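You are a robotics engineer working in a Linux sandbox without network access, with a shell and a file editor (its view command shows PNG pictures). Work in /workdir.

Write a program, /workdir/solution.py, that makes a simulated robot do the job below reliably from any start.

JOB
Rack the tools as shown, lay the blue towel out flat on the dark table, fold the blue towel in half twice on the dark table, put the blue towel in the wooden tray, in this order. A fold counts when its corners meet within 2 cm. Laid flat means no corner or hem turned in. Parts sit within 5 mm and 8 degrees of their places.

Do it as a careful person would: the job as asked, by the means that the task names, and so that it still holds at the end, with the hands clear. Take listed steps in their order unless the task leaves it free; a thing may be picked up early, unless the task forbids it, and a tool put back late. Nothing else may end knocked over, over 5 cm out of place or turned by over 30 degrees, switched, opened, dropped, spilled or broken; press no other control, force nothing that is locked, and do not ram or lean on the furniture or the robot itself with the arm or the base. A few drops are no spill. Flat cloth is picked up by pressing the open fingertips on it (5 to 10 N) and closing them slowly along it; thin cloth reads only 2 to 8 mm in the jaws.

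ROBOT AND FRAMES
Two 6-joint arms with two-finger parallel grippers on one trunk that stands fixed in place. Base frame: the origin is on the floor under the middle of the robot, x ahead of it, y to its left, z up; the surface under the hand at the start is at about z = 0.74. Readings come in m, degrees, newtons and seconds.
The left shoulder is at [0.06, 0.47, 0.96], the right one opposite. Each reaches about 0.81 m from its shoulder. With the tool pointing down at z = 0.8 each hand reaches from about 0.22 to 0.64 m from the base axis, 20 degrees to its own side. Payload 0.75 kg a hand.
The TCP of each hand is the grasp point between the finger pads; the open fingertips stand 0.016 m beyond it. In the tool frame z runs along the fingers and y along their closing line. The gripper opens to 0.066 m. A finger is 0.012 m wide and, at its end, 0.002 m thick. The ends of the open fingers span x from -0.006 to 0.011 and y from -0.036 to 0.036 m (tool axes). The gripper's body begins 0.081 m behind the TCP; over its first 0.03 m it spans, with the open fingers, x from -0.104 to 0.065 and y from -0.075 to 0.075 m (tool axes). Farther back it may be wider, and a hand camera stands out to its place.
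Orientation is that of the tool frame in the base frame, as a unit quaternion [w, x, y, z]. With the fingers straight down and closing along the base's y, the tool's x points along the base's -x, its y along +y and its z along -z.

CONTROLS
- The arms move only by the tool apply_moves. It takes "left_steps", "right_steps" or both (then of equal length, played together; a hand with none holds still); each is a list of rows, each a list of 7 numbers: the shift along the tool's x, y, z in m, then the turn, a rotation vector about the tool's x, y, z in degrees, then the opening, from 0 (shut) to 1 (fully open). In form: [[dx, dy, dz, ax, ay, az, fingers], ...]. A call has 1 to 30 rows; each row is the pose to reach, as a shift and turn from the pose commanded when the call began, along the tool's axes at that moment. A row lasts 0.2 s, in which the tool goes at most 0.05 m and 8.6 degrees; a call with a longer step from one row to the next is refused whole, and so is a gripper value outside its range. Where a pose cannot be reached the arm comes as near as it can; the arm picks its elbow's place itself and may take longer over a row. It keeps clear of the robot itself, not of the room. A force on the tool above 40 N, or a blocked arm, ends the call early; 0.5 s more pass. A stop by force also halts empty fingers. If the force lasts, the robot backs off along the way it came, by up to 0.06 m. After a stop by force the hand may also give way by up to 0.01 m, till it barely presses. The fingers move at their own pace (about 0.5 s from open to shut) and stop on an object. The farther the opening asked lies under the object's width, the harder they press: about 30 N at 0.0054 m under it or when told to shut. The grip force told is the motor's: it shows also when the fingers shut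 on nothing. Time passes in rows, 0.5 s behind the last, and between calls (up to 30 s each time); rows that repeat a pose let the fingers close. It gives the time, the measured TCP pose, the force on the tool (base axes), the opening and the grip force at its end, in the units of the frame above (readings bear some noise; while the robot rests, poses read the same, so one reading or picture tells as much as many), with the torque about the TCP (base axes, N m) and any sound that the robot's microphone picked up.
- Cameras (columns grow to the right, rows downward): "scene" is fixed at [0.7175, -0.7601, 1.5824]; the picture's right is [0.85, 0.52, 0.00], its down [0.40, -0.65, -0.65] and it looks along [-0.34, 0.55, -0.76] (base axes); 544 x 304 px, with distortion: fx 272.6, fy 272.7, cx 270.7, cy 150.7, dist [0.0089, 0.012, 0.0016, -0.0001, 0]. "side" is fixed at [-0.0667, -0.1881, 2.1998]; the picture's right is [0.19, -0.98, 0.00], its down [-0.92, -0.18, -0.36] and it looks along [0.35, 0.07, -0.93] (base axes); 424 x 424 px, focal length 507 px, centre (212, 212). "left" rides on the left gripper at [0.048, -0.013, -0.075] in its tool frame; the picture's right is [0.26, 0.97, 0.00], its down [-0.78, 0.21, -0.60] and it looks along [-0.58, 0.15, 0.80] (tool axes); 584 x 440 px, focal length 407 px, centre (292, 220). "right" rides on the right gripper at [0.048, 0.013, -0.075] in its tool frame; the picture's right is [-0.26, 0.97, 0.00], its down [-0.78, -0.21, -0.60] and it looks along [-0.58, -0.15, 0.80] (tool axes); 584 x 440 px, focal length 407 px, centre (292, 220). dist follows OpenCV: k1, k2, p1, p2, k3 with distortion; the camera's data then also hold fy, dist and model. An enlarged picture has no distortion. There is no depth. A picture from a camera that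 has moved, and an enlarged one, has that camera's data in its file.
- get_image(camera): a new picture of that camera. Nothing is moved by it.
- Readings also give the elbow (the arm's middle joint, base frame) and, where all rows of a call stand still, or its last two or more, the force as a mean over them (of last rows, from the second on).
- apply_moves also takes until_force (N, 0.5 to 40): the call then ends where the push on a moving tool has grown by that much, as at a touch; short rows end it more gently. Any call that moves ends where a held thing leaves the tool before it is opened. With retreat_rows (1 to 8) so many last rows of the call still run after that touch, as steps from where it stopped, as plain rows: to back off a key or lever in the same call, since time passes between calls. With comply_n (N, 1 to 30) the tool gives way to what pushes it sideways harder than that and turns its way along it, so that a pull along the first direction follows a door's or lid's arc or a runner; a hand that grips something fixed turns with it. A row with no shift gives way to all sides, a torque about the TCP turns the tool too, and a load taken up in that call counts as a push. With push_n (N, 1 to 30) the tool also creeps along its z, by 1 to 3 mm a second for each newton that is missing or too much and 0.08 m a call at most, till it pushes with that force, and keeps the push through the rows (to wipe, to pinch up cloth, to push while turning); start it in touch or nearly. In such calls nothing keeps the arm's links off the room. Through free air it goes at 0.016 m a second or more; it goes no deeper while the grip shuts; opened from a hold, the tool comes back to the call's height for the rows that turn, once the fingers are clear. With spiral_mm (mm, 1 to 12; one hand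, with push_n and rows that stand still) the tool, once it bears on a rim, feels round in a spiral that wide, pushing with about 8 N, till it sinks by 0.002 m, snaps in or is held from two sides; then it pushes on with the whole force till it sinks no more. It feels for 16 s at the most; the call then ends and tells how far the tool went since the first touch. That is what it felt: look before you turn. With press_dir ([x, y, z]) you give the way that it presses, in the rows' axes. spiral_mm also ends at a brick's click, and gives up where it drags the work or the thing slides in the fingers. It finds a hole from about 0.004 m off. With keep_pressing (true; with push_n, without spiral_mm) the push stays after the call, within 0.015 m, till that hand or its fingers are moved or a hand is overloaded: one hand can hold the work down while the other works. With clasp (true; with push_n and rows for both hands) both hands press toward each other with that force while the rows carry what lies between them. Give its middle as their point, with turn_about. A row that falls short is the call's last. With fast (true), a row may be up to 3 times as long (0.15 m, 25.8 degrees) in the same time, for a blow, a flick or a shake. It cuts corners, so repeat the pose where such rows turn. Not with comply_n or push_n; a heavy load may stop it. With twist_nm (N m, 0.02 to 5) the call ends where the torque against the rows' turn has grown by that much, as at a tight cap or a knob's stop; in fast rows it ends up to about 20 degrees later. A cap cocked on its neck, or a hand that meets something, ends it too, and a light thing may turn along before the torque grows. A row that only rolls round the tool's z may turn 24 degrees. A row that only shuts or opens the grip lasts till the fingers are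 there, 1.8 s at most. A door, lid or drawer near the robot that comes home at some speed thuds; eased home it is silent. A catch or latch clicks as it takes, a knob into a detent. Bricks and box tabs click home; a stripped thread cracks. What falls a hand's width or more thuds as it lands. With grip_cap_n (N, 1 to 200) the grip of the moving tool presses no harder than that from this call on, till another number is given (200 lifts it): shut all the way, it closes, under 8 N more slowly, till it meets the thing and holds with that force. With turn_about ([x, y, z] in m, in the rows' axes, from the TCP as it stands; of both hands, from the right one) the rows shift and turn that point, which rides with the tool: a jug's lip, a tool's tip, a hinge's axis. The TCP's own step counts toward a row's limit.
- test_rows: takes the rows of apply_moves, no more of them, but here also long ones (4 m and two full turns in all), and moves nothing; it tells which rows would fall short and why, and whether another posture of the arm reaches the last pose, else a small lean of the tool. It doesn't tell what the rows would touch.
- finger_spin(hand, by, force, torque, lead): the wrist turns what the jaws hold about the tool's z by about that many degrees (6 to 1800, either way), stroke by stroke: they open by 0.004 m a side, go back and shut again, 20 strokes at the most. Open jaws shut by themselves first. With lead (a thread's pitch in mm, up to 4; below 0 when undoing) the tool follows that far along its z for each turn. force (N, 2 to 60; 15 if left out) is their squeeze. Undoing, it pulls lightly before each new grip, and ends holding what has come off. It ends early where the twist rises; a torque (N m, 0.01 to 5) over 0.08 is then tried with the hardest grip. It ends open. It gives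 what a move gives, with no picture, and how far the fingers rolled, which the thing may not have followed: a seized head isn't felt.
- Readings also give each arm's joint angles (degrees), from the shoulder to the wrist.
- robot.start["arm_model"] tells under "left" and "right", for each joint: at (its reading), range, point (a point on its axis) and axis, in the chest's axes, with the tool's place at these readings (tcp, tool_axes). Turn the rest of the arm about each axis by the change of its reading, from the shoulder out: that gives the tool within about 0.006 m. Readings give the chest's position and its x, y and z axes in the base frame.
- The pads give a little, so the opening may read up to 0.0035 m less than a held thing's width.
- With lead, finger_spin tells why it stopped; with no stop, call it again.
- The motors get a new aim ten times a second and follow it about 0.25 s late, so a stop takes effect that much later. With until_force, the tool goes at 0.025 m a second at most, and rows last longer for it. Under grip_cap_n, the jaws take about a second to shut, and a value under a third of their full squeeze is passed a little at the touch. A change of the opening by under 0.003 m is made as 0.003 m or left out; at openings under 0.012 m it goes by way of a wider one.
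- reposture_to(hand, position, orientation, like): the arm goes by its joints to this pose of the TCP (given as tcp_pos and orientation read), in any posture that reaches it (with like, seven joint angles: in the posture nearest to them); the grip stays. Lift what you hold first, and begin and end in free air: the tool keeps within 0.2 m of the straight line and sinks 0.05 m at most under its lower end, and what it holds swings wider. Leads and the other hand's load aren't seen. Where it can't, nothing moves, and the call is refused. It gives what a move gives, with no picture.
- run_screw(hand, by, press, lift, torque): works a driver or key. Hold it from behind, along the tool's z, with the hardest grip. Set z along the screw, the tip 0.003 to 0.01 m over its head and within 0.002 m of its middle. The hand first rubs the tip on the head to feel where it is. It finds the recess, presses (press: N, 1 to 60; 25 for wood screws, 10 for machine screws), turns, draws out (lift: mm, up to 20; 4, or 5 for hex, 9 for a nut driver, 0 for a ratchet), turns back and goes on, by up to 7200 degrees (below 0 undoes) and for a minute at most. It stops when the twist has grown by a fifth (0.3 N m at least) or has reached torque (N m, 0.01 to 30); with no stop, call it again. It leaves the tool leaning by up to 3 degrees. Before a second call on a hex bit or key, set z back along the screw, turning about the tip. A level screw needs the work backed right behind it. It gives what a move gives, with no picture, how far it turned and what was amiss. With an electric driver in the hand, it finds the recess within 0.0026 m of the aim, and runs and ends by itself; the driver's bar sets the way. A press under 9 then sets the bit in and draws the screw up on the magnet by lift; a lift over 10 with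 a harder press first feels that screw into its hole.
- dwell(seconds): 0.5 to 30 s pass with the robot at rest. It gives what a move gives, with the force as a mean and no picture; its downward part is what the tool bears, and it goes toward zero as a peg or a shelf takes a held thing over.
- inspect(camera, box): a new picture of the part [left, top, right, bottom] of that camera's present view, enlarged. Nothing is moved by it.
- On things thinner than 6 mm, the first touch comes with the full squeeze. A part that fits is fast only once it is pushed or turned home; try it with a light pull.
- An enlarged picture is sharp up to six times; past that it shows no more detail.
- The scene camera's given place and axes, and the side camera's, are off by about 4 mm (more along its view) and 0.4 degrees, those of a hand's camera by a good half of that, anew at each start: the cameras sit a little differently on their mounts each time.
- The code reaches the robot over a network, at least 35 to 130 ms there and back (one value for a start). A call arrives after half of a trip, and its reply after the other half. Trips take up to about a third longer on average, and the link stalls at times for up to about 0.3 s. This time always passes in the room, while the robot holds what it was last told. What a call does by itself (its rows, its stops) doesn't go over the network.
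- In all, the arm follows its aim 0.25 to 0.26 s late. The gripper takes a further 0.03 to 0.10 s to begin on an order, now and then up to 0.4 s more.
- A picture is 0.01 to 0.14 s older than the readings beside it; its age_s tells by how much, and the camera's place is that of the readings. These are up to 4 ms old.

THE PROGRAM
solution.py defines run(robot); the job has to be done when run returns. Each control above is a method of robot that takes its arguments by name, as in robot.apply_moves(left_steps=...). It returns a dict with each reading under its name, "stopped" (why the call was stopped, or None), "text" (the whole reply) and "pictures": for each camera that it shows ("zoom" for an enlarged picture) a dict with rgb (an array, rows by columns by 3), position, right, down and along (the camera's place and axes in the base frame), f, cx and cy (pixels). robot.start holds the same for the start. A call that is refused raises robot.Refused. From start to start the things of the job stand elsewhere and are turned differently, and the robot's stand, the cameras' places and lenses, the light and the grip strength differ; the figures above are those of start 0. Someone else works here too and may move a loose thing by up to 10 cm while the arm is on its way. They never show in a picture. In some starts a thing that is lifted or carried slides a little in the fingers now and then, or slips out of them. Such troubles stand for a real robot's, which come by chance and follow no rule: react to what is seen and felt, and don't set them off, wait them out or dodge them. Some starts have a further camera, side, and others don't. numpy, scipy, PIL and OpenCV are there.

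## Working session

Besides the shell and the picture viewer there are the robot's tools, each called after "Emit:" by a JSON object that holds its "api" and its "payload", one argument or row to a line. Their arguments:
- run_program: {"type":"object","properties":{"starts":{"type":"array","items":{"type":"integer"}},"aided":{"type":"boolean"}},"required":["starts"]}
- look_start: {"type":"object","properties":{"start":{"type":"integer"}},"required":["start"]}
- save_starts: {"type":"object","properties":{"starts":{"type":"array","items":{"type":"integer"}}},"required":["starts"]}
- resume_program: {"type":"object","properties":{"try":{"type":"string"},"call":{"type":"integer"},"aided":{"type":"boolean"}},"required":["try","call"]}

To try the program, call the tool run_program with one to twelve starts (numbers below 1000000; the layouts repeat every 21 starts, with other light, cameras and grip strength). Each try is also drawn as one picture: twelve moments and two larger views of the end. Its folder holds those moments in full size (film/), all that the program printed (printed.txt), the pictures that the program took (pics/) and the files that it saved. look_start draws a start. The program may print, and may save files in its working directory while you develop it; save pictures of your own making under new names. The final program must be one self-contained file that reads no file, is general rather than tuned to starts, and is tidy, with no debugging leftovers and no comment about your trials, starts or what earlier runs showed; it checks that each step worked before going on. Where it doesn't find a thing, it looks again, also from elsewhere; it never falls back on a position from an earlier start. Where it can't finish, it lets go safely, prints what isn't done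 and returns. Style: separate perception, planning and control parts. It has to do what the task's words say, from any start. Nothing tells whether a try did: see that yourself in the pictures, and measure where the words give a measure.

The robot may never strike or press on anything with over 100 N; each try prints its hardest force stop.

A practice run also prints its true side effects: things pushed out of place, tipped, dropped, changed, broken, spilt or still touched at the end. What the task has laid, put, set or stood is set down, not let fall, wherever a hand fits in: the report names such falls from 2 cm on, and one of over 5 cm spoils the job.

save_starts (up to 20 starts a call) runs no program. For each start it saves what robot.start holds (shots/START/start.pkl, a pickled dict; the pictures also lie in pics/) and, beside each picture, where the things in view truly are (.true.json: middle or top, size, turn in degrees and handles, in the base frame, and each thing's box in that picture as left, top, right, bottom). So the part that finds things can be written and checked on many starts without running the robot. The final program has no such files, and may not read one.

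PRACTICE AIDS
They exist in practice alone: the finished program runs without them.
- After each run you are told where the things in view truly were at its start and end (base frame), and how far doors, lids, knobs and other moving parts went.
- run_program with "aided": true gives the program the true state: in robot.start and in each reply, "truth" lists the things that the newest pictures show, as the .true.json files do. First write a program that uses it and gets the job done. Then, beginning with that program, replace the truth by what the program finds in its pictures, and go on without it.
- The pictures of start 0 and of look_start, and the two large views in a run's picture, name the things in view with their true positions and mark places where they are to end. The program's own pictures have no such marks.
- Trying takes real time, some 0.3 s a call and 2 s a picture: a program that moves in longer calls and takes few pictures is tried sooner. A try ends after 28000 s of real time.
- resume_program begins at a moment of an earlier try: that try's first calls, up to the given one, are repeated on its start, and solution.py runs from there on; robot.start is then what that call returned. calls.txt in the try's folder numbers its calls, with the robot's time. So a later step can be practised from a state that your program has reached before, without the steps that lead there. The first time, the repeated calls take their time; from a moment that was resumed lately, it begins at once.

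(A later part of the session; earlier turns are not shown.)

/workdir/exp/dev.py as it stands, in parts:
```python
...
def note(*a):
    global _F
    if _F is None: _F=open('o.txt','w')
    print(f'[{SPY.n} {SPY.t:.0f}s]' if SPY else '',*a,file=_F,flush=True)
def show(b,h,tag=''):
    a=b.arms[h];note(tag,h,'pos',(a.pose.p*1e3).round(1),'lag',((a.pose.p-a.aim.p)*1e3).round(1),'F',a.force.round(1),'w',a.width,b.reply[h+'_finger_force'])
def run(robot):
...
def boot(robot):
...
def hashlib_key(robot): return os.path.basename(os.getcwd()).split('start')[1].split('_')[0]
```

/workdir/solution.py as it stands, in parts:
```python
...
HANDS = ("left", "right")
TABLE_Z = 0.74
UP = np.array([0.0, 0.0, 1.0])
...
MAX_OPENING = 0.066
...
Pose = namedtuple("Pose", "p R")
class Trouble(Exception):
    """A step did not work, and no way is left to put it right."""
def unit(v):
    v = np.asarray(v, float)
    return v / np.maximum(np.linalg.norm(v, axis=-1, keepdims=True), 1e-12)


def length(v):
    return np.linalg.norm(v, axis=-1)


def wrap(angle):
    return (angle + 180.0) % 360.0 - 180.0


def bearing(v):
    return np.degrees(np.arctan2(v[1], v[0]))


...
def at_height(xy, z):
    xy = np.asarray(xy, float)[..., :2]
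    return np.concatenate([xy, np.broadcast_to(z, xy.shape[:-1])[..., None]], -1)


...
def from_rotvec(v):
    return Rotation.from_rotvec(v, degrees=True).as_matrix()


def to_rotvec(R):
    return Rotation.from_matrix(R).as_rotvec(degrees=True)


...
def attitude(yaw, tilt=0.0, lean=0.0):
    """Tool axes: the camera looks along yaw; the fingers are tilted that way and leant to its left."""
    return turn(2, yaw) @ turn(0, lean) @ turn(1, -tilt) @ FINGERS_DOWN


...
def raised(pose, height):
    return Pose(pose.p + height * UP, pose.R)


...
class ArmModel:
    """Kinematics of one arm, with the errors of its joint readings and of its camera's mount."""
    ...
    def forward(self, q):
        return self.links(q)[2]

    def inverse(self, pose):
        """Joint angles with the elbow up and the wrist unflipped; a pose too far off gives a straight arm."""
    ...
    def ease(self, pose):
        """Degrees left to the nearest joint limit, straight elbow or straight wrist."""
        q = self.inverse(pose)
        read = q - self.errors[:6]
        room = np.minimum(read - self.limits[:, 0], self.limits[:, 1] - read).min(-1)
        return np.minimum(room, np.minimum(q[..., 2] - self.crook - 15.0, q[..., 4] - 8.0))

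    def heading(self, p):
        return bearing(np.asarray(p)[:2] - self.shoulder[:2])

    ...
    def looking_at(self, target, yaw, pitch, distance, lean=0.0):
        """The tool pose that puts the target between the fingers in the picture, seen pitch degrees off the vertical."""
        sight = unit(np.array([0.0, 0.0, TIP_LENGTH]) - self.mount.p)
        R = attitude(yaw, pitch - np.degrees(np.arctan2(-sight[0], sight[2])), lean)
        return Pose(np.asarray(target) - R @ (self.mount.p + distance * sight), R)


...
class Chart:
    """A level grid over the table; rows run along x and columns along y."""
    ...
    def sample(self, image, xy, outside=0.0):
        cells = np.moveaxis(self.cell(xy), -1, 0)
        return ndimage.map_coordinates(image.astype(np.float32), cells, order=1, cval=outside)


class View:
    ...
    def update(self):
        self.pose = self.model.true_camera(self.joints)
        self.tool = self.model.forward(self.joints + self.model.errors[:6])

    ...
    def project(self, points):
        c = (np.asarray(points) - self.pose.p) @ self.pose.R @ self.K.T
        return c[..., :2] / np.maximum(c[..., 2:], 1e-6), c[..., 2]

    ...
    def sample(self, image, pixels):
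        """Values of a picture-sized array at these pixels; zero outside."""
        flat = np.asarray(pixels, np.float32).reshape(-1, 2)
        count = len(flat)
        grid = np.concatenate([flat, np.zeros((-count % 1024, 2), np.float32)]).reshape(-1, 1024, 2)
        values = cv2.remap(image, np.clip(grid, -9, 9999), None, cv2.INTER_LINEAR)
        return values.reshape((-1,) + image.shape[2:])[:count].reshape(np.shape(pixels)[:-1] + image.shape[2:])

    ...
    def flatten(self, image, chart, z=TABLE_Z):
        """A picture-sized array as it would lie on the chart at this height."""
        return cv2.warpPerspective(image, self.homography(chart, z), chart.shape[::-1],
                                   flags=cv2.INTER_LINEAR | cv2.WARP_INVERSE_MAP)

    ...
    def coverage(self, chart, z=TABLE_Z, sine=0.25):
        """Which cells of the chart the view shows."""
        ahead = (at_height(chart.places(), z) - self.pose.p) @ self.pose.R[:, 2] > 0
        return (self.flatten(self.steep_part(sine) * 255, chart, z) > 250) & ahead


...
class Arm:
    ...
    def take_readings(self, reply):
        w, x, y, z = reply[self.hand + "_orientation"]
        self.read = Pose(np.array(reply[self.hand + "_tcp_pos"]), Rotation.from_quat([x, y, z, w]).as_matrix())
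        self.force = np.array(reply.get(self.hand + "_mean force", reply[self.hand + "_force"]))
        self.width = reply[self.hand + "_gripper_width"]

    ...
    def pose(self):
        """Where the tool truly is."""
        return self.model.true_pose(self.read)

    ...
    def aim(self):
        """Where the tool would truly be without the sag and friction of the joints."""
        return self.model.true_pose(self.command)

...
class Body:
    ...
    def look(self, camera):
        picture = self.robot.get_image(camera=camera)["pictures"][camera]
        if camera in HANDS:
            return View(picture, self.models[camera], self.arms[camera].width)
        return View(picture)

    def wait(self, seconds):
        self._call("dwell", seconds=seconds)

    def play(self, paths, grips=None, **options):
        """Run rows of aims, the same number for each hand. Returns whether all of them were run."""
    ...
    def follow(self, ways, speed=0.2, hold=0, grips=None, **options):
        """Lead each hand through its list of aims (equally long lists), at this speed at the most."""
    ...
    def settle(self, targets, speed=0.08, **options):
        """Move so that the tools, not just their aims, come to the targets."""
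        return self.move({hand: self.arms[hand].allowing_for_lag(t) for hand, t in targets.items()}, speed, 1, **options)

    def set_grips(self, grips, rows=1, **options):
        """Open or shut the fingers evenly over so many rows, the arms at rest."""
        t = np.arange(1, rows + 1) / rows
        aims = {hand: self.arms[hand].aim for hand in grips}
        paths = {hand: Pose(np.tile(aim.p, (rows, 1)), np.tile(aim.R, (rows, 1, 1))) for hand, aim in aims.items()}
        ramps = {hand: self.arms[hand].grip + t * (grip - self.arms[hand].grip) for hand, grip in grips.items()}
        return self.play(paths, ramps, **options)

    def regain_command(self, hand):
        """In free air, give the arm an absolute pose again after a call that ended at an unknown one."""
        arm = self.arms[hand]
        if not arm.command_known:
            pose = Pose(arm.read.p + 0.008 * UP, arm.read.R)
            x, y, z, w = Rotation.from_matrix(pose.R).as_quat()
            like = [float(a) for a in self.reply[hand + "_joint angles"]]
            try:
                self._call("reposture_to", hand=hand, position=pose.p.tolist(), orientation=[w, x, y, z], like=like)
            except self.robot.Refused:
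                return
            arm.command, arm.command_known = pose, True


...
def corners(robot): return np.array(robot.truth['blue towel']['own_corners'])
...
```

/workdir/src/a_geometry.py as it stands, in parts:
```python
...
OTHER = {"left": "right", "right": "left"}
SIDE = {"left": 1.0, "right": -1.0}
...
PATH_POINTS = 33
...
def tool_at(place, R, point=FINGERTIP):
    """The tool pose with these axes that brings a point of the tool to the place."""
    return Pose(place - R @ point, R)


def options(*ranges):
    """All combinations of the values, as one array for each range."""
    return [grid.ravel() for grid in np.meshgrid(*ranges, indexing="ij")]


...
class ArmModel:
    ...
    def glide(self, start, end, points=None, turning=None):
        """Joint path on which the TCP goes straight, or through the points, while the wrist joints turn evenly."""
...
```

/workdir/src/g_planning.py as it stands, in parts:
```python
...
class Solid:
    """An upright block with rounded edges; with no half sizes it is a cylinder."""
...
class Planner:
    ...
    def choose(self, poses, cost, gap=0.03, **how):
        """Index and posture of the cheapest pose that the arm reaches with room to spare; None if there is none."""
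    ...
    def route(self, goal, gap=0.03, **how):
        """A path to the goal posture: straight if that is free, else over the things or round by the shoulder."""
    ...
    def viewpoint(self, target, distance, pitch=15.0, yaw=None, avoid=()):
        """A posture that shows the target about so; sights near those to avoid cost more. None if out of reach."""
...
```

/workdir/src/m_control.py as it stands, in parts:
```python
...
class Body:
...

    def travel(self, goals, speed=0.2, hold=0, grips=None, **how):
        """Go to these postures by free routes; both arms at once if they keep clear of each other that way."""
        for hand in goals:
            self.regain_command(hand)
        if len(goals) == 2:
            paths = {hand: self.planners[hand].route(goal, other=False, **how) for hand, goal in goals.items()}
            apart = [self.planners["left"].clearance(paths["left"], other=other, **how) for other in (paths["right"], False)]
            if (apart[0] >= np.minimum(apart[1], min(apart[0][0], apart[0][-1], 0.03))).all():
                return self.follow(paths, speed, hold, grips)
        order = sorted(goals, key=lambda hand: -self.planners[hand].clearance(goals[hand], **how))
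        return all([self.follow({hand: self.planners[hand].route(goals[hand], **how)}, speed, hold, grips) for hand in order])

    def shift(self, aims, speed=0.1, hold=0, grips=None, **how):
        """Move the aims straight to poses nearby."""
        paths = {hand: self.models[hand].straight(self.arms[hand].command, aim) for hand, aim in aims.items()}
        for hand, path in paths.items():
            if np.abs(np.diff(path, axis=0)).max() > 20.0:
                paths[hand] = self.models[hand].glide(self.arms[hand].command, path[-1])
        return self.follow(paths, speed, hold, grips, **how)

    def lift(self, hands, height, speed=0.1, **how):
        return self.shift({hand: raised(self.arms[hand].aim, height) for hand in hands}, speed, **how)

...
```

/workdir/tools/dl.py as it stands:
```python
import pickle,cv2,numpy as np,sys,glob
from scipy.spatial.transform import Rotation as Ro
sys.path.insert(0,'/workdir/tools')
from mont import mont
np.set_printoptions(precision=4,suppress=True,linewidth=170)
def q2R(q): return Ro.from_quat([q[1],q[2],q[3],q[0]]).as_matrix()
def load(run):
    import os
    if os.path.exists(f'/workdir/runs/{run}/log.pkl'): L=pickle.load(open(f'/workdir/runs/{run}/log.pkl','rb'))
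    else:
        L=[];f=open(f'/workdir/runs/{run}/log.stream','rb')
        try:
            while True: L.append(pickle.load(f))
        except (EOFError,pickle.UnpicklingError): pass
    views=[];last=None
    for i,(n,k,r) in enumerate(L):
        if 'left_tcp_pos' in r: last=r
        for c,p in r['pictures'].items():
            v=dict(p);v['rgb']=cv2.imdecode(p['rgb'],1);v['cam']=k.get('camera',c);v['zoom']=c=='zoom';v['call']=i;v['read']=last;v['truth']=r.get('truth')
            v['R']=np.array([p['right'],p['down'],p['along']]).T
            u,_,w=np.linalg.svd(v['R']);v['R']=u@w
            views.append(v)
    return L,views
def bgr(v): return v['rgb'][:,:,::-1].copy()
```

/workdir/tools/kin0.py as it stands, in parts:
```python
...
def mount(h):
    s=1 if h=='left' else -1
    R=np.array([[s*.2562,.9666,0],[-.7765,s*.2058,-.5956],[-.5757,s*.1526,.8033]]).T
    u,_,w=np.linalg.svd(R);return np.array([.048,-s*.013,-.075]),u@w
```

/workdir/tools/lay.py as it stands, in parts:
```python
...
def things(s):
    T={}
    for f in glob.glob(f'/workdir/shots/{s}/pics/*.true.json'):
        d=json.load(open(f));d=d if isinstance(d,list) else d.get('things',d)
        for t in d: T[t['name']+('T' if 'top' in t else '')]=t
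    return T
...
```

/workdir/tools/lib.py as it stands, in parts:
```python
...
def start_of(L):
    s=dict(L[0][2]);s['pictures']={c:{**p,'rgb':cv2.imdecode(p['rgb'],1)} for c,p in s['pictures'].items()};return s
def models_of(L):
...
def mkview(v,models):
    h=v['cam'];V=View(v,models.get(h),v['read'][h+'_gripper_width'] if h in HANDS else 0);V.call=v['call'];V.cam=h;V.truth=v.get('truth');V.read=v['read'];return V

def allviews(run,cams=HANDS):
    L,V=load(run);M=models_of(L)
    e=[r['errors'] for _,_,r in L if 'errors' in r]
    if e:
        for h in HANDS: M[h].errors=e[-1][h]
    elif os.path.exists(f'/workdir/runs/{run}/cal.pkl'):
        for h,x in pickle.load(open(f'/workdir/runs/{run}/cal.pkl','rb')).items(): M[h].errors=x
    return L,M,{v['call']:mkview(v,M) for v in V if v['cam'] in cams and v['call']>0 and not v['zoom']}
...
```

```bash
cd /workdir && cat > src/e_towel_sight.py <<'E'
# ======================================================================================
# Perception: the towel
# ======================================================================================

TOWEL_LONG, TOWEL_SHORT = 0.36, 0.25
TOWEL_DIAGONAL = float(np.hypot(TOWEL_LONG, TOWEL_SHORT))
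CLOTH_Z = TABLE_Z + 0.002


def disc(radius):
    return cv2.getStructuringElement(cv2.MORPH_ELLIPSE, (2 * int(round(radius)) + 1,) * 2)


def largest_part(mask):
    labels, count = ndimage.label(mask)
    return labels == 1 + np.argmax(np.bincount(labels.ravel())[1:]) if count else mask > 0


def warmth(view):
    """Logarithm of red over blue at each pixel."""
    rgb = cv2.GaussianBlur(view.rgb.astype(np.float32), (0, 0), 0.6) + 8.0
    return np.log(rgb[..., 0] / rgb[..., 2])


def blue_part(view):
    rgb = cv2.GaussianBlur(view.rgb.astype(np.float32), (0, 0), 1.0)
    blue = (warmth(view) < -0.1) & (rgb[..., 2] > rgb[..., 1]) & (rgb[..., 2] > 35)
    return cv2.morphologyEx(blue.astype(np.uint8), cv2.MORPH_OPEN, disc(1))


def cloth_part(view, distance):
    """Pixels of the towel, white stripes and hem included, where it lies about so far off against the table."""
    per_metre = view.K[0, 0] / distance
    blue, warm = blue_part(view), warmth(view)
    body = cv2.morphologyEx(blue, cv2.MORPH_CLOSE, disc(0.008 * per_metre))
    near = cv2.dilate(body, disc(0.010 * per_metre))
    stripes = (cv2.erode(body - blue, disc(1)) & view.clear) > 0
    ground = ((cv2.dilate(near, disc(0.015 * per_metre)) - near) & view.clear) > 0
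    if stripes.sum() < 20 or ground.sum() < 20:
        return body
    pale = warm < (np.median(warm[stripes]) + np.median(warm[ground])) / 2
    return cv2.morphologyEx(body | (near & pale), cv2.MORPH_OPEN, disc(1))


class TowelMap:
    """The towel's outline on the table, from several views."""

    def __init__(self, views, z=CLOTH_Z):
        self.views, self.z = views, z
        self.chart = Chart((0.20, -0.90), (1.0, 0.55), 0.0015)
        votes, weights = np.zeros((2,) + self.chart.shape, np.float32)
        places = self.chart.places()
        for view in views:
            height = view.pose.p[2] - z
            weight = view.coverage(self.chart, z, 0.5) * (height ** 2 / (height ** 2 + length(places - view.pose.p[:2]) ** 2)) ** 4
            votes += weight * view.flatten(cloth_part(view, 1.15 * height) * 255, self.chart, z) / 255.0
            weights += weight
        self.seen = weights > 0
        self.mask = ndimage.binary_fill_holes(largest_part(votes > 0.6 * weights))
        self.area = self.mask.sum() * self.chart.step ** 2
        self.found = self.area > 0.004
        if self.found:
            contour = max(cv2.findContours(self.mask.astype(np.uint8), cv2.RETR_EXTERNAL, cv2.CHAIN_APPROX_NONE)[0], key=len)
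            self.outline = self.chart.place(contour[:, 0, ::-1])
            self.centre = places[self.mask].mean(0)

    def unseen_rim(self):
        """Places next to the outline that no view shows."""
        rim = cv2.dilate(self.mask.astype(np.uint8), disc(5)) > 0
        return self.chart.place(np.argwhere(rim & ~self.seen))

    def around(self, places, radius):
        """The share of cloth within the radius of each place, and the way toward it."""
        offsets = (np.argwhere(disc(6)) - 6) * radius / 6
        cloth = self.chart.sample(self.mask, np.asarray(places)[..., None, :] + offsets)
        return cloth.mean(-1), unit(cloth @ offsets)

    def corner_near(self, place, reach):
        """The sharpest tip of the outline within reach of the place: its place, the way inward and its angle."""
        near = np.flatnonzero(length(self.outline - place) < reach)
        if not len(near):
            return None
        share, inward = self.around(self.outline[near], 0.03)
        best = np.argmin(share)
        return Corner(self.outline[near[best]], inward[best], 360.0 * share[best])


Corner = namedtuple("Corner", "place inward angle")


def hanging_end(views, hook):
    """The lowest tip of a towel that hangs from the hook, and the middle of the cloth a little above it."""
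    step = 0.004
    x, y, z = np.arange(-0.14, 0.141, step), np.arange(-0.14, 0.141, step), np.arange(TABLE_Z + 0.01, hook[2] - 0.1, step)
    cells = np.stack(np.meshgrid(hook[0] + x, hook[1] + y, z, indexing="ij"), -1).astype(np.float32)
    inside, outside = np.zeros((2,) + cells.shape[:3], np.uint8)
    for view in views:
        cloth = cv2.dilate(cv2.morphologyEx(blue_part(view), cv2.MORPH_CLOSE, disc(12)), disc(4))
        pixels, _ = view.project(cells)
        state = view.sample(view.clear * (1 + cloth), np.round(pixels))
        inside += state == 2
        outside += state == 1
    hull = largest_part((inside >= 2) & (outside == 0))
    if hull.sum() < 30:
        return None
    points = cells[hull].astype(float)
    bottom = points[points[:, 2] < points[:, 2].min() + 1.5 * step]
    tip = bottom[np.argmin(length(bottom - np.median(bottom, 0)))]
    above = points[(np.abs(points[:, 2] - tip[2] - 0.018) < step) & (length(points[:, :2] - tip[:2]) < 0.03)]
    return (tip, above.mean(0)) if len(above) else None


E
cat > src/r_towel.py <<'E'
# ======================================================================================
# Control: the towel
# ======================================================================================

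class TowelWork:
    """Spreads, folds and puts away the towel."""

    PINCH_OPENING = 0.04
    HANG_Z = 1.30

    def __init__(self, body, place):
        self.body, self.arms, self.planners, self.room = body, body.arms, body.planners, body.room
        self.place = place
        spots = np.stack(options(np.arange(0.40, 0.451, 0.01), np.arange(-0.10, 0.061, 0.01)), -1)
        room = np.minimum(self.room.distance(at_height(spots, 0.86)), 0.2)
        self.station = spots[np.argmax(room - 0.3 * np.abs(spots[:, 1] + 0.02) - 0.3 * np.abs(spots[:, 0] - 0.42))]

    def holds(self, hand):
        return self.arms[hand].grip == 0 and self.arms[hand].width > 0.001

    def parking(self, hand):
        model = self.body.models[hand]
        place = np.array([0.36, SIDE[hand] * 0.30, 1.08])
        return model.inverse(Pose(place, attitude(model.heading(place), 10.0)))

    def map_towel(self, hands=HANDS):
        """Look at the towel from above till its whole outline is seen."""
        views, target = [], self.place
        for _ in range(5):
            spot = at_height(target, TABLE_Z)
            hand = min(hands, key=lambda h: length(spot - self.body.models[h].shoulder) + 0.1 * sum(v.model.hand == h for v in views))
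            goal = self.planners[hand].viewpoint(spot, 0.40, 10.0, avoid=[v.pose.p for v in views])
            if goal is None and OTHER[hand] in hands:
                self.body.travel({OTHER[hand]: self.parking(OTHER[hand])})
                goal = self.planners[hand].viewpoint(spot, 0.40, 10.0, avoid=[v.pose.p for v in views])
            if goal is None:
                break
            self.body.travel({hand: goal}, hold=2, grips={hand: MAX_OPENING})
            views.append(self.body.look(hand))
            towel = TowelMap(views)
            if not towel.found:
                continue
            self.place, unseen = towel.centre, towel.unseen_rim()
            if len(unseen) < 10 and len(views) >= 2:
                break
            target = towel.centre if len(unseen) < 10 else (towel.centre + unseen[np.argmax(length(unseen - towel.centre))]) / 2
        return towel

    def pinch_posture(self, hand, places, closing, cost, slack=40.0, **how):
        """The best of the places for a pinch that closes about along the given bearings: (index, posture) or None."""
        index, flip, off, tilt = options(np.arange(len(places)), (-90.0, 90.0), np.linspace(-slack, slack, 9), np.arange(0.0, 43.0, 6.0))
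        yaw = closing[index] + flip + off
        poses = tool_at(at_height(places[index], CLOTH_Z), attitude(yaw, tilt))
        cost = cost[index] + np.abs(off) / 20 + tilt / 30 + np.abs(wrap(yaw - self.body.models[hand].heading(places[index]))) / 120
        found = self.planners[hand].choose(poses, cost, gap=0.012, opening=self.PINCH_OPENING, touch_table=True, **how)
        return found and (index[found[0]], found[1])

    def pinch(self, postures, opening=PINCH_OPENING):
        """Press the open fingertips on the cloth and close them slowly along it."""
        targets = {hand: self.body.models[hand].forward(q) for hand, q in postures.items()}
        above = {hand: self.body.models[hand].inverse(raised(t, 0.075)) for hand, t in targets.items()}
        self.body.travel(above, grips=dict.fromkeys(postures, opening), gap=0.02)
        for height in (0.03, 0.008, -0.009):
            self.body.settle({hand: raised(t, height) for hand, t in targets.items()})
        for hand in postures: show(self.body, hand, 'pressed')  #DEV
        count = int(opening / 0.005)
        quiver = np.outer(np.arange(count + 3) % 2, np.eye(6)[1]) * 0.03
        closing = np.append(np.linspace(opening, 0.0, count + 1)[1:], [0.0] * 3)
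        self.body.play({hand: self.arms[hand].command + quiver for hand in postures}, dict.fromkeys(postures, closing))
        for hand in postures: show(self.body, hand, 'pinched')  #DEV
        return all(self.holds(hand) for hand in postures)

    def level_posture(self, hand, place, tilts, wish):
        """A posture with the fingers pointing away from the shoulder, their tilt as near the wish as can be."""
        model = self.body.models[hand]
        tilts = np.asarray(tilts, float)
        poses = Pose(np.tile(place, (len(tilts), 1)), attitude(model.heading(place), tilts))
        found = self.planners[hand].choose(poses, np.abs(tilts - wish) / 15, gap=0.01, other=False)
        if found is None:
            raise Trouble("the %s arm cannot hold the towel there" % hand)
        return found[1]

    def pick_heap(self, towel):
        """Pinch an outer tip of the heap and lift it clear of the table. Returns the hand, or None."""
        rim = towel.outline[::6]
        share, inward = towel.around(rim, 0.03)
        places = rim + 0.015 * inward
        hand = min(HANDS, key=lambda h: length(towel.centre - self.body.models[h].shoulder[:2]))
        found = self.pinch_posture(hand, places, bearing(inward), 12.0 * share, other=False)
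        if found is None:
            raise Trouble("the towel is out of reach")
        self.body.travel({OTHER[hand]: self.parking(OTHER[hand])})
        if not self.pinch({hand: found[1]}):
            return None
        place = self.arms[hand].pose.p
        inward = unit(self.body.models[hand].shoulder[:2] - place[:2])
        high = at_height(place[:2] + inward * max(length(place[:2] - self.body.models[hand].shoulder[:2]) - 0.55, 0.0), 1.25)
        self.body.glide({hand: self.level_posture(hand, high, np.arange(40, 111, 5), 70)}, 0.15)
        return hand

    def find_end(self, holder):
        """Let the towel hang at the station and find its lowest tip with the free hand's camera."""
        hand = OTHER[holder]
        model, planner = self.body.models[hand], self.planners[hand]
        self.body.glide({holder: self.level_posture(holder, at_height(self.station, self.HANG_Z), np.arange(60, 131, 5), 80)}, 0.15)
        views, target = [], at_height(self.station, 0.93)
        for wish in (-30.0, 30.0, 0.0):
            yaw, pitch, distance = options(np.arange(-60.0, 61.0, 10.0), np.arange(70.0, 106.0, 5.0), (0.23, 0.27, 0.31))
            poses = model.looking_at(target, model.heading(target) + yaw, pitch, distance)
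            found = planner.choose(poses, np.abs(yaw - SIDE[hand] * wish) / 10 + np.abs(pitch - 88.0) / 10 + np.abs(distance - 0.27) * 20)
            if found is None:
                continue
            self.body.travel({hand: found[1]}, hold=3, grips={hand: MAX_OPENING})
            views.append(self.body.look(hand))
        return hanging_end(views, self.arms[holder].fingertip)

    def take_end(self, hand, place):
        """Grip hanging cloth at this place, coming in level."""
        model = self.body.models[hand]
        target = model.forward(self.level_posture(hand, place, np.arange(70, 116, 5), 97))
        back = [Pose(target.p - d * target.R[:, 2] + h * UP, target.R) for d, h in ((0.09, 0.01), (0.05, 0.0))]
        self.body.glide({hand: model.inverse(back[0])}, grips={hand: MAX_OPENING})
        self.body.settle({hand: back[1]})
        self.body.settle({hand: target})
        show(self.body, hand, 'at end %s' % target.p)  #DEV
        self.body.look(hand)  #DEV
        self.body.set_grips({hand: 0.0})
        show(self.body, hand, 'shut')  #DEV
        return self.holds(hand)

    def carry_together(self, goals, limit, speed=0.15):
        """Bring both hands to these postures without drawing them farther apart than the limit."""
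        t = np.linspace(0.0, 1.0, PATH_POINTS)[:, None]
        a, b = ({hand: self.body.models[hand].forward(q[hand]).p for hand in HANDS}
                for q in ({hand: arm.command for hand, arm in self.arms.items()}, goals))
        spans = [ends["left"] - ends["right"] for ends in (a, b)]
        middle = (1 - t) * (a["left"] + a["right"]) / 2 + t * (b["left"] + b["right"]) / 2
        span = unit((1 - t) * spans[0] + t * spans[1]) * np.minimum((1 - t) * length(spans[0]) + t * length(spans[1]), limit)
        self.body.follow({hand: self.body.models[hand].glide(self.arms[hand].command, goals[hand], middle + SIDE[hand] * span / 2)
                          for hand in HANDS}, speed)

    def side_by_side(self, z, span, tilt):
        return {hand: self.level_posture(hand, at_height(self.station + [0.0, SIDE[hand] * span / 2], z), np.arange(0, 111, 5), tilt)
                for hand in HANDS}

    def hold_diagonal(self, holder):
        """Pass the towel from hand to hand by its lowest tip till two opposite corners are held. Returns their distance."""
        for _ in range(6):
            hand = OTHER[holder]
            end = self.find_end(holder)
            note('end', end, corners(self.body.robot))  #DEV
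            if end is None or not self.holds(holder):
                return None
            if not self.take_end(hand, end[1]):
                self.body.shift({hand: Pose(self.arms[hand].aim.p - 0.1 * self.arms[hand].aim.R[:, 2], self.arms[hand].aim.R)}, grips={hand: MAX_OPENING})
                continue
            span = length(self.arms["left"].fingertip - self.arms["right"].fingertip)
            note('span', span)  #DEV
            if span > TOWEL_DIAGONAL - 0.055:
                return span
            self.carry_together(self.side_by_side(1.2, 0.7 * span, 60.0), 1.0)
            self.body.set_grips({holder: MAX_OPENING})
            self.body.glide({holder: self.parking(holder)})
            holder = hand
        return None


E
cat > exp/dev2.py <<'E'
def true_room(b,robot):
    import sys;sys.path.insert(0,'/workdir/tools');from lay import things
    T=things(int(hashlib_key(robot))%21);T.update(things(int(hashlib_key(robot))%21+21) if int(hashlib_key(robot))%21<19 else {})
    for n,t in T.items():
        if 'size' in t and 'centre' in t:
            s=t['size'];b.room.solids[n]=[Solid(t['centre'],t['foot_top_z'][1],(0,0),0,s[0]/2) if s[0]==s[1] else Solid(t['centre'],t['foot_top_z'][1],(s[0]/2,s[1]/2),t['yaw'])]
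    return T
E
cat > exp/cl2.py <<'E'
def main(robot):
    b,_=boot(robot);T=true_room(b,robot);W=TowelWork(b,np.array(T['blue towel']['centre'][:2]));note(W.station)
    m=W.map_towel();note('area',m.area,m.centre,corners(robot))
    h=W.pick_heap(m)
    span=W.hold_diagonal(h)
    if span is None: return
    W.carry_together(W.side_by_side(1.1,span-.02,40),1);b.wait(1);b.look('scene');note(corners(robot))
    y0=W.station[1]
    def both(x,z,t): return {h:W.level_posture(h,np.array([x,y0+SIDE[h]*(span-.02)/2,z]),np.arange(0,91,5),t) for h in HANDS}
    W.carry_together(both(.28,1.0,25),1);b.look('scene');note(corners(robot))
    W.carry_together(both(.54,.77,25),1,.1);b.look('scene');note(corners(robot))
    b.set_grips(dict.fromkeys(HANDS,.03));b.lift(HANDS,.12)
    W.place=np.array([.45,y0]);m=W.map_towel();note('area',m.area,m.centre,corners(robot))
E
cat > tools/build.sh <<'E'
#!/bin/bash
cd /workdir; (echo 'import os;os.environ["OMP_NUM_THREADS"]=os.environ["OPENBLAS_NUM_THREADS"]="1"'; cat src/*.py exp/dev.py exp/dev2.py "$@") > solution.py; python3 -m py_compile solution.py
E
cat > tools/fake.py <<'E'
# kinematic stand-in for smoke tests of motion code
from lib import *
class Fake:
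    class Refused(Exception): pass
    def __init__(s,n):
        s.start=pickle.load(open(f'/workdir/shots/{n}/start.pkl','rb'));s.M={h:ArmModel(h,s.start) for h in HANDS};s.t=0
        s.P={h:Pose(np.array(s.start[h+'_tcp_pos']),q2R(s.start[h+'_orientation'])) for h in HANDS};s.w=dict.fromkeys(HANDS,.066);s.thick=.003
    def rep(s):
        r={'t':s.t,'stopped':None,'pictures':{},'text':''}
        for h in HANDS:
            x,y,z,w=Rotation.from_matrix(s.P[h].R).as_quat();q=s.M[h].inverse(s.P[h])
            r.update({h+'_tcp_pos':s.P[h].p,h+'_orientation':[w,x,y,z],h+'_force':[0,0,0],h+'_gripper_width':max(s.w[h],s.thick),h+'_finger_force':0,h+'_joint angles':np.insert(q,2,0)})
        return r
    def apply_moves(s,**k):
        for h in HANDS:
            if h+'_steps' in k:
                r=np.array(k[h+'_steps']);assert len(r)<=30;R=from_rotvec(np.vstack([[0,0,0],r[:,3:6]]));P=np.vstack([[0,0,0],r[:,:3]])
                assert length(np.diff(P,axis=0)).max()<=.05 and length(to_rotvec(np.swapaxes(R[:-1],1,2)@R[1:])).max()<=8.6,'step'
                p,R0=s.P[h];q=s.M[h].inverse(Pose(p+P@R0.T,R0@R));e=s.M[h].ease(q).min()
                if e<-3: print('UNEASY',h,e,q[np.argmin(s.M[h].ease(q))])
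                s.P[h]=Pose(p+R0@P[-1],R0@R[-1]);s.w[h]=r[-1,6]*.066
        s.t+=len(r)*.2+.5;return s.rep()
    def dwell(s,seconds): s.t+=seconds;return s.rep()
    def reposture_to(s,hand,position,orientation,like): s.P[hand]=Pose(np.array(position),q2R(orientation));return s.rep()
    def get_image(s,camera):
        p=dict(s.start['pictures'].get(camera))
        if camera in HANDS:
            m=s.M[camera];P=s.P[camera];R=P.R@m.mount.R;p.update(position=P.p+P.R@m.mount.p+m.camera_bias,right=R[:,0],down=R[:,1],along=R[:,2])
        return {'pictures':{camera:p}}
E
cat > /tmp/a.py <<'E'
import sys;sys.path.insert(0,'/workdir/tools')
from fake import *
import fake,time
L,M,V=allviews('006_start0')
t=time.time();m=TowelMap([V[23]]);print(m.area,m.centre,len(m.unseen_rim()),time.time()-t)
t=time.time();print(hanging_end([V[38],V[42]],np.array([.469,-.115,1.19])),time.time()-t)
src=open('/workdir/solution.py').read()
for n in (14,5):
    os.makedirs(f'/tmp/f_start{n}',exist_ok=True);os.chdir(f'/tmp/f_start{n}');G={};exec(src,G)
    G['boot']=lambda r:(setattr(r,'body',G['Body'](r)) or r.body,None);G['corners']=lambda r:0
    G['TowelMap']=lambda v:m
    it=iter([(np.array([.42,0,.95]),np.array([.42,0,.97])),(np.array([.42,0,.87]),np.array([.42,0,.89]))])
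    G['hanging_end']=lambda v,h:next(it)
    G['run'](Fake(n));print(open('o.txt').read())
E
tools/build.sh exp/cl2.py; python3 /tmp/a.py
```

```text
0.02486925 [ 0.6524 -0.4688] 24 0.09086322784423828
(array([ 0.493, -0.227,  0.754]), array([ 0.4936, -0.2274,  0.772 ])) 0.06720924377441406
Traceback (most recent call last):
  File "<string>", line 1124, in run
  File "<string>", line 1153, in main
  File "<string>", line 1020, in pick_heap
  File "<string>", line 989, in pinch
  File "<string>", line 859, in travel
  File "<string>", line 859, in <lambda>
TypeError: Planner.clearance() got an unexpected keyword argument 'gap'

wall 0 cpu 0
[0 0s] [0.42 0.06]
[10 14s] area 0.02486925 [ 0.6524 -0.4688] 0
[11 16s] Traceback (most recent call last):
  File "<string>", line 1124, in run
  File "<string>", line 1153, in main
  File "<string>", line 1020, in pick_heap
  File "<string>", line 989, in pinch
  File "<string>", line 859, in travel
  File "<string>", line 859, in <lambda>
TypeError: Planner.clearance() got an unexpected keyword argument 'gap'


Traceback (most recent call last):
  File "<string>", line 1124, in run
  File "<string>", line 1153, in main
  File "<string>", line 1020, in pick_heap
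  File "<string>", line 989, in pinch
  File "<string>", line 859, in travel
  File "<string>", line 859, in <lambda>
TypeError: Planner.clearance() got an unexpected keyword argument 'gap'

wall 0 cpu 0
[0 0s] [ 0.42 -0.02]
[10 15s] area 0.02486925 [ 0.6524 -0.4688] 0
[11 17s] Traceback (most recent call last):
  File "<string>", line 1124, in run
  File "<string>", line 1153, in main
  File "<string>", line 1020, in pick_heap
  File "<string>", line 989, in pinch
  File "<string>", line 859, in travel
  File "<string>", line 859, in <lambda>
TypeError: Planner.clearance() got an unexpected keyword argument 'gap'
```

```bash
cd /workdir && python3 - <<'E'
s=open('src/m_control.py').read()
s=s.replace("def travel(self, goals, speed=0.2, hold=0, grips=None, **how):","def travel(self, goals, speed=0.2, hold=0, grips=None, gap=0.03, **how):")
s=s.replace("route(goal, other=False, **how)","route(goal, gap, other=False, **how)").replace("route(goals[hand], **how)","route(goals[hand], gap, **how)")
open('src/m_control.py','w').write(s)
E
tools/build.sh exp/cl2.py; python3 /tmp/a.py
```

```text
0.02486925 [ 0.6524 -0.4688] 24 0.0812215805053711
(array([ 0.493, -0.227,  0.754]), array([ 0.4936, -0.2274,  0.772 ])) 0.0728759765625
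wall 1 cpu 1
[0 0s] [0.42 0.06]
[10 14s] area 0.02486925 [ 0.6524 -0.4688] 0
[15 22s] pressed right pos [ 595.1 -544.2  749. ] lag [ 0. -0.  0.] F [0 0 0] w 0.04 0
[16 25s] pinched right pos [ 595.1 -544.2  749. ] lag [ 0. -0.  0.] F [0 0 0] w 0.003 0
[24 46s] end (array([0.42, 0.  , 0.95]), array([0.42, 0.  , 0.97])) 0
[27 51s] at end [0.42 0.   0.97] left pos [420.   0. 970.] lag [0. 0. 0.] F [0 0 0] w 0.066 0
[29 52s] shut left pos [420.   0. 970.] lag [0. 0. 0.] F [0 0 0] w 0.003 0
[29 52s] span 0.336884955518152
[39 71s] end (array([0.42, 0.  , 0.87]), array([0.42, 0.  , 0.89])) 0
[42 76s] at end [ 0.42 -0.    0.89] right pos [420.  -0. 890.] lag [-0. -0.  0.] F [0 0 0] w 0.066 0
[44 77s] shut right pos [420.  -0. 890.] lag [-0. -0.  0.] F [0 0 0] w 0.003 0
[44 77s] span 0.40742753291828093
[47 81s] 0
[49 83s] 0
[51 88s] 0
[63 106s] area 0.02486925 [ 0.6524 -0.4688] 0

wall 1 cpu 1
[0 0s] [ 0.42 -0.02]
[10 15s] area 0.02486925 [ 0.6524 -0.4688] 0
[15 23s] pressed right pos [ 595.1 -544.2  749. ] lag [0. 0. 0.] F [0 0 0] w 0.04 0
[16 25s] pinched right pos [ 595.1 -544.2  749. ] lag [0. 0. 0.] F [0 0 0] w 0.003 0
[24 46s] end (array([0.42, 0.  , 0.95]), array([0.42, 0.  , 0.97])) 0
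[27 51s] at end [0.42 0.   0.97] left pos [420.   0. 970.] lag [0. 0. 0.] F [0 0 0] w 0.066 0
[29 52s] shut left pos [420.   0. 970.] lag [0. 0. 0.] F [0 0 0] w 0.003 0
[29 52s] span 0.32589617387010883
[39 71s] end (array([0.42, 0.  , 0.87]), array([0.42, 0.  , 0.89])) 0
[42 76s] at end [ 0.42 -0.    0.89] right pos [420.  -0. 890.] lag [0. 0. 0.] F [0 0 0] w 0.066 0
[44 77s] shut right pos [420.  -0. 890.] lag [0. 0. 0.] F [0 0 0] w 0.003 0
[44 77s] span 0.4083643557945322
[47 81s] 0
[49 83s] 0
[51 87s] 0
[63 106s] area 0.02486925 [ 0.6524 -0.4688] 0
```

Emit:
{"api": "run_program", "payload": {
  "starts": [14,5,7,18,2,6],
  "aided": true
}}

```text
start 14: the program ran to its end; ended at 34 s after 25 calls; force stops 0; side effects: none; picture: runs/007_start14/film.png
truly, at the start (base frame, m): tool stand middle [0.61, 0.401, 0.766], turned 94.0 degrees; small shaker middle [0.394, 0.551, 0.789], turned 128.0 degrees; copper jigger middle [0.36, 0.415, 0.776], turned -30.0 degrees; walnut muddler middle [0.629, 0.554, 0.816], turned -174.0 degrees; short bar spoon middle [0.285, 0.378, 0.757], turned -90.0 degrees; strainer top middle [0.457, 0.412, 0.764], turned -64.0 degrees; shaker cap middle [0.456, 0.268, 0.751], turned 134.0 degrees; blue towel middle [0.626, -0.235, 0.76], its own corners [[0.631, -0.317, 0.744], [0.729, -0.297, 0.741], [0.647, -0.231, 0.798], [0.505, -0.257, 0.741]], 23% lying open; dark table top [0.63, 0.1, 0.74], turned -90.0 degrees; wooden tray top [0.372, -0.237, 0.746], turned -88.0 degrees; wooden tray middle [0.372, -0.237, 0.755], turned -88.0 degrees; spoon rest middle [0.285, 0.382, 0.748], turned -90.0 degrees
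truly, at the end (base frame, m): tool stand middle [0.61, 0.401, 0.766], turned 94.0 degrees; small shaker middle [0.394, 0.551, 0.789], turned 128.0 degrees; copper jigger middle [0.36, 0.415, 0.776], turned -30.0 degrees; walnut muddler middle [0.629, 0.554, 0.816], turned -174.0 degrees; short bar spoon middle [0.285, 0.378, 0.757], turned -90.0 degrees; strainer top middle [0.457, 0.412, 0.764], turned -64.0 degrees; shaker cap middle [0.456, 0.268, 0.751], turned 134.0 degrees; blue towel middle [0.626, -0.235, 0.76], its own corners [[0.631, -0.317, 0.744], [0.729, -0.297, 0.741], [0.647, -0.231, 0.798], [0.505, -0.257, 0.741]], 23% lying open; dark table top [0.63, 0.1, 0.74], turned -90.0 degrees; wooden tray top [0.372, -0.237, 0.746], turned -88.0 degrees; spoon rest middle [0.285, 0.382, 0.748], turned -90.0 degrees; wooden tray middle [0.372, -0.237, 0.755], turned -88.0 degrees
Traceback (most recent call last):
  File "solution.py", line 1124, in run
    try: main(SPY)
         ~~~~^^^^^
  File "solution.py", line 1152, in main
    m=W.map_towel();note('area',m.area,m.centre,corners(robot))
                                                ^^^^^^^
NameError: name 'corners' is not defined. Did you mean: 'Corner'?

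wall 71 cpu 8

start 5: the program ran to its end; ended at 34 s after 25 calls; force stops 0; side effects: none; picture: runs/007_start5/film.png
truly, at the start (base frame, m): tool stand middle [0.597, 0.318, 0.766], turned -91.0 degrees; small shaker middle [0.485, 0.576, 0.789], turned 4.0 degrees; copper jigger middle [0.478, 0.213, 0.776], turned 84.0 degrees; walnut muddler middle [0.361, 0.4, 0.816], turned -65.0 degrees; short bar spoon middle [0.304, 0.413, 0.757], turned -87.0 degrees; strainer top middle [0.469, 0.411, 0.764], turned 60.0 degrees; shaker cap middle [0.407, 0.491, 0.751], turned 174.0 degrees; blue towel middle [0.644, -0.284, 0.76], its own corners [[0.679, -0.314, 0.741], [0.74, -0.245, 0.741], [0.662, -0.233, 0.786], [0.547, -0.405, 0.742]], 23% lying open; dark table top [0.63, 0.0, 0.74], turned -90.0 degrees; wooden tray top [0.386, -0.382, 0.746], turned -87.0 degrees; spoon rest middle [0.304, 0.418, 0.748], turned -87.0 degrees
truly, at the end (base frame, m): tool stand middle [0.597, 0.318, 0.766], turned -91.0 degrees; small shaker middle [0.485, 0.576, 0.789], turned 4.0 degrees; copper jigger middle [0.478, 0.213, 0.776], turned 84.0 degrees; walnut muddler middle [0.361, 0.4, 0.816], turned -65.0 degrees; short bar spoon middle [0.304, 0.413, 0.757], turned -87.0 degrees; strainer top middle [0.469, 0.411, 0.764], turned 60.0 degrees; shaker cap middle [0.407, 0.491, 0.751], turned 174.0 degrees; blue towel middle [0.644, -0.284, 0.76], its own corners [[0.679, -0.314, 0.741], [0.74, -0.245, 0.741], [0.662, -0.233, 0.786], [0.547, -0.405, 0.742]], 23% lying open; dark table top [0.63, 0.0, 0.74], turned -90.0 degrees; wooden tray top [0.386, -0.382, 0.746], turned -87.0 degrees; spoon rest middle [0.304, 0.418, 0.748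], turned -87.0 degrees; wooden tray middle [0.386, -0.382, 0.755], turned -87.0 degrees
Traceback (most recent call last):
  File "solution.py", line 1124, in run
    try: main(SPY)
         ~~~~^^^^^
  File "solution.py", line 1152, in main
    m=W.map_towel();note('area',m.area,m.centre,corners(robot))
                                                ^^^^^^^
NameError: name 'corners' is not defined. Did you mean: 'Corner'?

wall 72 cpu 8

start 7: the program ran to its end; ended at 34 s after 25 calls; force stops 0; side effects: none; picture: runs/007_start7/film.png
truly, at the start (base frame, m): tool stand middle [0.589, 0.232, 0.766], turned 106.0 degrees; small shaker middle [0.436, 0.151, 0.789], turned -167.0 degrees; copper jigger middle [0.566, 0.514, 0.776], turned 152.0 degrees; walnut muddler middle [0.513, 0.417, 0.816], turned 57.0 degrees; short bar spoon middle [0.293, 0.318, 0.757], turned -91.0 degrees; strainer top middle [0.452, 0.247, 0.764], turned -67.0 degrees; shaker cap middle [0.357, 0.331, 0.751], turned 112.0 degrees; blue towel middle [0.653, -0.302, 0.76], its own corners [[0.707, -0.349, 0.742], [0.746, -0.25, 0.752], [0.662, -0.241, 0.781], [0.595, -0.405, 0.741]], 19% lying open; dark table top [0.63, 0.0, 0.74], turned -90.0 degrees; wooden tray top [0.38, -0.399, 0.746], turned -94.0 degrees; wooden tray middle [0.38, -0.399, 0.755], turned -94.0 degrees
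truly, at the end (base frame, m): tool stand middle [0.589, 0.232, 0.766], turned 106.0 degrees; small shaker middle [0.436, 0.151, 0.789], turned -167.0 degrees; copper jigger middle [0.566, 0.514, 0.776], turned 152.0 degrees; walnut muddler middle [0.513, 0.417, 0.816], turned 57.0 degrees; short bar spoon middle [0.293, 0.318, 0.757], turned -91.0 degrees; strainer top middle [0.452, 0.247, 0.764], turned -67.0 degrees; shaker cap middle [0.357, 0.331, 0.751], turned 112.0 degrees; blue towel middle [0.653, -0.302, 0.76], its own corners [[0.707, -0.349, 0.742], [0.746, -0.25, 0.752], [0.662, -0.241, 0.781], [0.595, -0.405, 0.741]], 19% lying open; dark table top [0.63, 0.0, 0.74], turned -90.0 degrees; wooden tray top [0.38, -0.399, 0.746], turned -94.0 degrees; wooden tray middle [0.38, -0.399, 0.755], turned -94.0 degrees; spoon rest middle [0.293, 0.323, 0.748], turned -91.0 degrees
Traceback (most recent call last):
  File "solution.py", line 1124, in run
    try: main(SPY)
         ~~~~^^^^^
  File "solution.py", line 1152, in main
    m=W.map_towel();note('area',m.area,m.centre,corners(robot))
                                                ^^^^^^^
NameError: name 'corners' is not defined. Did you mean: 'Corner'?

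wall 71 cpu 8

start 18: the program ran to its end; ended at 34 s after 25 calls; force stops 0; side effects: none; picture: runs/007_start18/film.png
truly, at the start (base frame, m): tool stand middle [0.559, 0.438, 0.766], turned -72.0 degrees; small shaker middle [0.523, 0.185, 0.789], turned -18.0 degrees; copper jigger middle [0.375, 0.421, 0.776], turned 101.0 degrees; walnut muddler middle [0.41, 0.535, 0.816], turned 24.0 degrees; short bar spoon middle [0.318, 0.263, 0.757], turned -82.0 degrees; strainer top middle [0.417, 0.233, 0.764], turned 6.0 degrees; shaker cap middle [0.339, 0.529, 0.751], turned -34.0 degrees; blue towel middle [0.632, -0.368, 0.76], its own corners [[0.662, -0.415, 0.741], [0.733, -0.332, 0.741], [0.726, -0.373, 0.766], [0.528, -0.458, 0.741]], 25% lying open; dark table top [0.63, 0.0, 0.74], turned -90.0 degrees; wooden tray top [0.39, -0.36, 0.746], turned -90.0 degrees; spoon rest middle [0.317, 0.268, 0.748], turned -82.0 degrees; wooden tray middle [0.39, -0.36, 0.755], turned -90.0 degrees
truly, at the end (base frame, m): tool stand middle [0.559, 0.438, 0.766], turned -72.0 degrees; small shaker middle [0.523, 0.185, 0.789], turned -18.0 degrees; copper jigger middle [0.375, 0.421, 0.776], turned 101.0 degrees; walnut muddler middle [0.41, 0.535, 0.816], turned 24.0 degrees; short bar spoon middle [0.318, 0.263, 0.757], turned -82.0 degrees; strainer top middle [0.417, 0.233, 0.764], turned 6.0 degrees; shaker cap middle [0.339, 0.529, 0.751], turned -34.0 degrees; blue towel middle [0.632, -0.368, 0.76], its own corners [[0.662, -0.415, 0.741], [0.733, -0.332, 0.741], [0.726, -0.373, 0.766], [0.528, -0.458, 0.741]], 25% lying open; dark table top [0.63, 0.0, 0.74], turned -90.0 degrees; wooden tray top [0.39, -0.36, 0.746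], turned -90.0 degrees; wooden tray middle [0.39, -0.36, 0.755], turned -90.0 degrees; spoon rest middle [0.317, 0.268, 0.748], turned -82.0 degrees
Traceback (most recent call last):
  File "solution.py", line 1124, in run
    try: main(SPY)
         ~~~~^^^^^
  File "solution.py", line 1152, in main
    m=W.map_towel();note('area',m.area,m.centre,corners(robot))
                                                ^^^^^^^
NameError: name 'corners' is not defined. Did you mean: 'Corner'?

wall 70 cpu 8

start 2: the program ran to its end; ended at 34 s after 25 calls; force stops 0; side effects: none; picture: runs/007_start2/film.png
truly, at the start (base frame, m): tool stand middle [0.589, 0.249, 0.766], turned -113.0 degrees; small shaker middle [0.44, 0.304, 0.789], turned 135.0 degrees; copper jigger middle [0.466, 0.459, 0.776], turned -173.0 degrees; walnut muddler middle [0.35, 0.191, 0.816], turned -20.0 degrees; short bar spoon middle [0.299, 0.247, 0.757], turned -93.0 degrees; strainer top middle [0.508, 0.047, 0.764], turned 6.0 degrees; shaker cap middle [0.437, 0.157, 0.751], turned 110.0 degrees; blue towel middle [0.65, -0.391, 0.762], its own corners [[0.666, -0.456, 0.746], [0.742, -0.375, 0.741], [0.663, -0.345, 0.794], [0.563, -0.472, 0.741]], 20% lying open; dark table top [0.63, -0.1, 0.74], turned -90.0 degrees; wooden tray top [0.381, -0.457, 0.746], turned -86.0 degrees; spoon rest middle [0.299, 0.252, 0.748], turned -93.0 degrees; wooden tray middle [0.381, -0.457, 0.755], turned -86.0 degrees
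truly, at the end (base frame, m): tool stand middle [0.589, 0.249, 0.766], turned -113.0 degrees; small shaker middle [0.44, 0.304, 0.789], turned 135.0 degrees; copper jigger middle [0.466, 0.459, 0.776], turned -173.0 degrees; walnut muddler middle [0.35, 0.191, 0.816], turned -20.0 degrees; short bar spoon middle [0.299, 0.247, 0.757], turned -93.0 degrees; strainer top middle [0.508, 0.047, 0.764], turned 6.0 degrees; shaker cap middle [0.437, 0.157, 0.751], turned 110.0 degrees; blue towel middle [0.65, -0.391, 0.762], its own corners [[0.666, -0.456, 0.746], [0.742, -0.375, 0.741], [0.663, -0.345, 0.794], [0.563, -0.472, 0.741]], 20% lying open; dark table top [0.63, -0.1, 0.74], turned -90.0 degrees; wooden tray top [0.381, -0.457, 0.746], turned -86.0 degrees; wooden tray middle [0.381, -0.457, 0.755], turned -86.0 degrees; spoon rest middle [0.299, 0.252, 0.748], turned -93.0 degrees
Traceback (most recent call last):
  File "solution.py", line 1124, in run
    try: main(SPY)
         ~~~~^^^^^
  File "solution.py", line 1152, in main
    m=W.map_towel();note('area',m.area,m.centre,corners(robot))
                                                ^^^^^^^
NameError: name 'corners' is not defined. Did you mean: 'Corner'?

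wall 70 cpu 8

start 6: the program ran to its end; ended at 34 s after 25 calls; force stops 0; side effects: none; picture: runs/007_start6/film.png
truly, at the start (base frame, m): tool stand middle [0.548, 0.449, 0.766], turned -37.0 degrees; small shaker middle [0.34, 0.134, 0.789], turned 9.0 degrees; copper jigger middle [0.376, 0.296, 0.776], turned -117.0 degrees; walnut muddler middle [0.578, 0.233, 0.816], turned -9.0 degrees; short bar spoon middle [0.293, 0.348, 0.757], turned -83.0 degrees; strainer top middle [0.378, 0.486, 0.764], turned 89.0 degrees; shaker cap middle [0.497, 0.305, 0.751], turned 70.0 degrees; blue towel middle [0.646, -0.291, 0.761], its own corners [[0.653, -0.365, 0.742], [0.754, -0.325, 0.741], [0.73, -0.298, 0.756], [0.537, -0.333, 0.741]], 20% lying open; dark table top [0.63, 0.0, 0.74], turned -90.0 degrees; wooden tray top [0.381, -0.311, 0.746], turned -94.0 degrees; spoon rest middle [0.293, 0.353, 0.748], turned -83.0 degrees; wooden tray middle [0.381, -0.311, 0.755], turned -94.0 degrees
truly, at the end (base frame, m): tool stand middle [0.548, 0.449, 0.766], turned -37.0 degrees; small shaker middle [0.34, 0.134, 0.789], turned 9.0 degrees; copper jigger middle [0.376, 0.296, 0.776], turned -117.0 degrees; walnut muddler middle [0.578, 0.233, 0.816], turned -9.0 degrees; short bar spoon middle [0.293, 0.348, 0.757], turned -83.0 degrees; strainer top middle [0.378, 0.486, 0.764], turned 89.0 degrees; shaker cap middle [0.497, 0.305, 0.751], turned 70.0 degrees; blue towel middle [0.646, -0.291, 0.761], its own corners [[0.653, -0.365, 0.742], [0.754, -0.325, 0.741], [0.73, -0.298, 0.756], [0.537, -0.333, 0.741]], 20% lying open; dark table top [0.63, 0.0, 0.74], turned -90.0 degrees; wooden tray top [0.381, -0.311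, 0.746], turned -94.0 degrees; spoon rest middle [0.293, 0.353, 0.748], turned -83.0 degrees; wooden tray middle [0.381, -0.311, 0.755], turned -94.0 degrees
Traceback (most recent call last):
  File "solution.py", line 1124, in run
    try: main(SPY)
         ~~~~^^^^^
  File "solution.py", line 1152, in main
    m=W.map_towel();note('area',m.area,m.centre,corners(robot))
                                                ^^^^^^^
NameError: name 'corners' is not defined. Did you mean: 'Corner'?

wall 72 cpu 8
```

```bash
cd /workdir && cat >> exp/dev2.py <<'E'
def corners(robot): return ' '.join(str(c) for c in (np.array(robot.truth['blue towel']['own_corners'])*1000).round().astype(int))+' open %s'%robot.truth['blue towel']['lies_open'] if 'blue towel' in robot.truth else ''
E
cat > tools/lint.py <<'E'
import symtable,sys,builtins
src=open(sys.argv[1]).read();top=symtable.symtable(src,'x','exec')
known={s.get_name() for s in top.get_symbols() if s.is_assigned() or s.is_imported() or s.is_namespace()}|set(dir(builtins))|{'__class__'}
def walk(t):
    for s in t.get_symbols():
        if s.is_referenced() and s.is_global() and s.get_name() not in known: print('UNDEFINED',s.get_name(),'in',t.get_name())
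    for c in t.get_children(): walk(c)
walk(top)
E
echo 'python3 tools/lint.py solution.py' >> tools/build.sh; tools/build.sh exp/cl2.py
```

```text
(no output)
```

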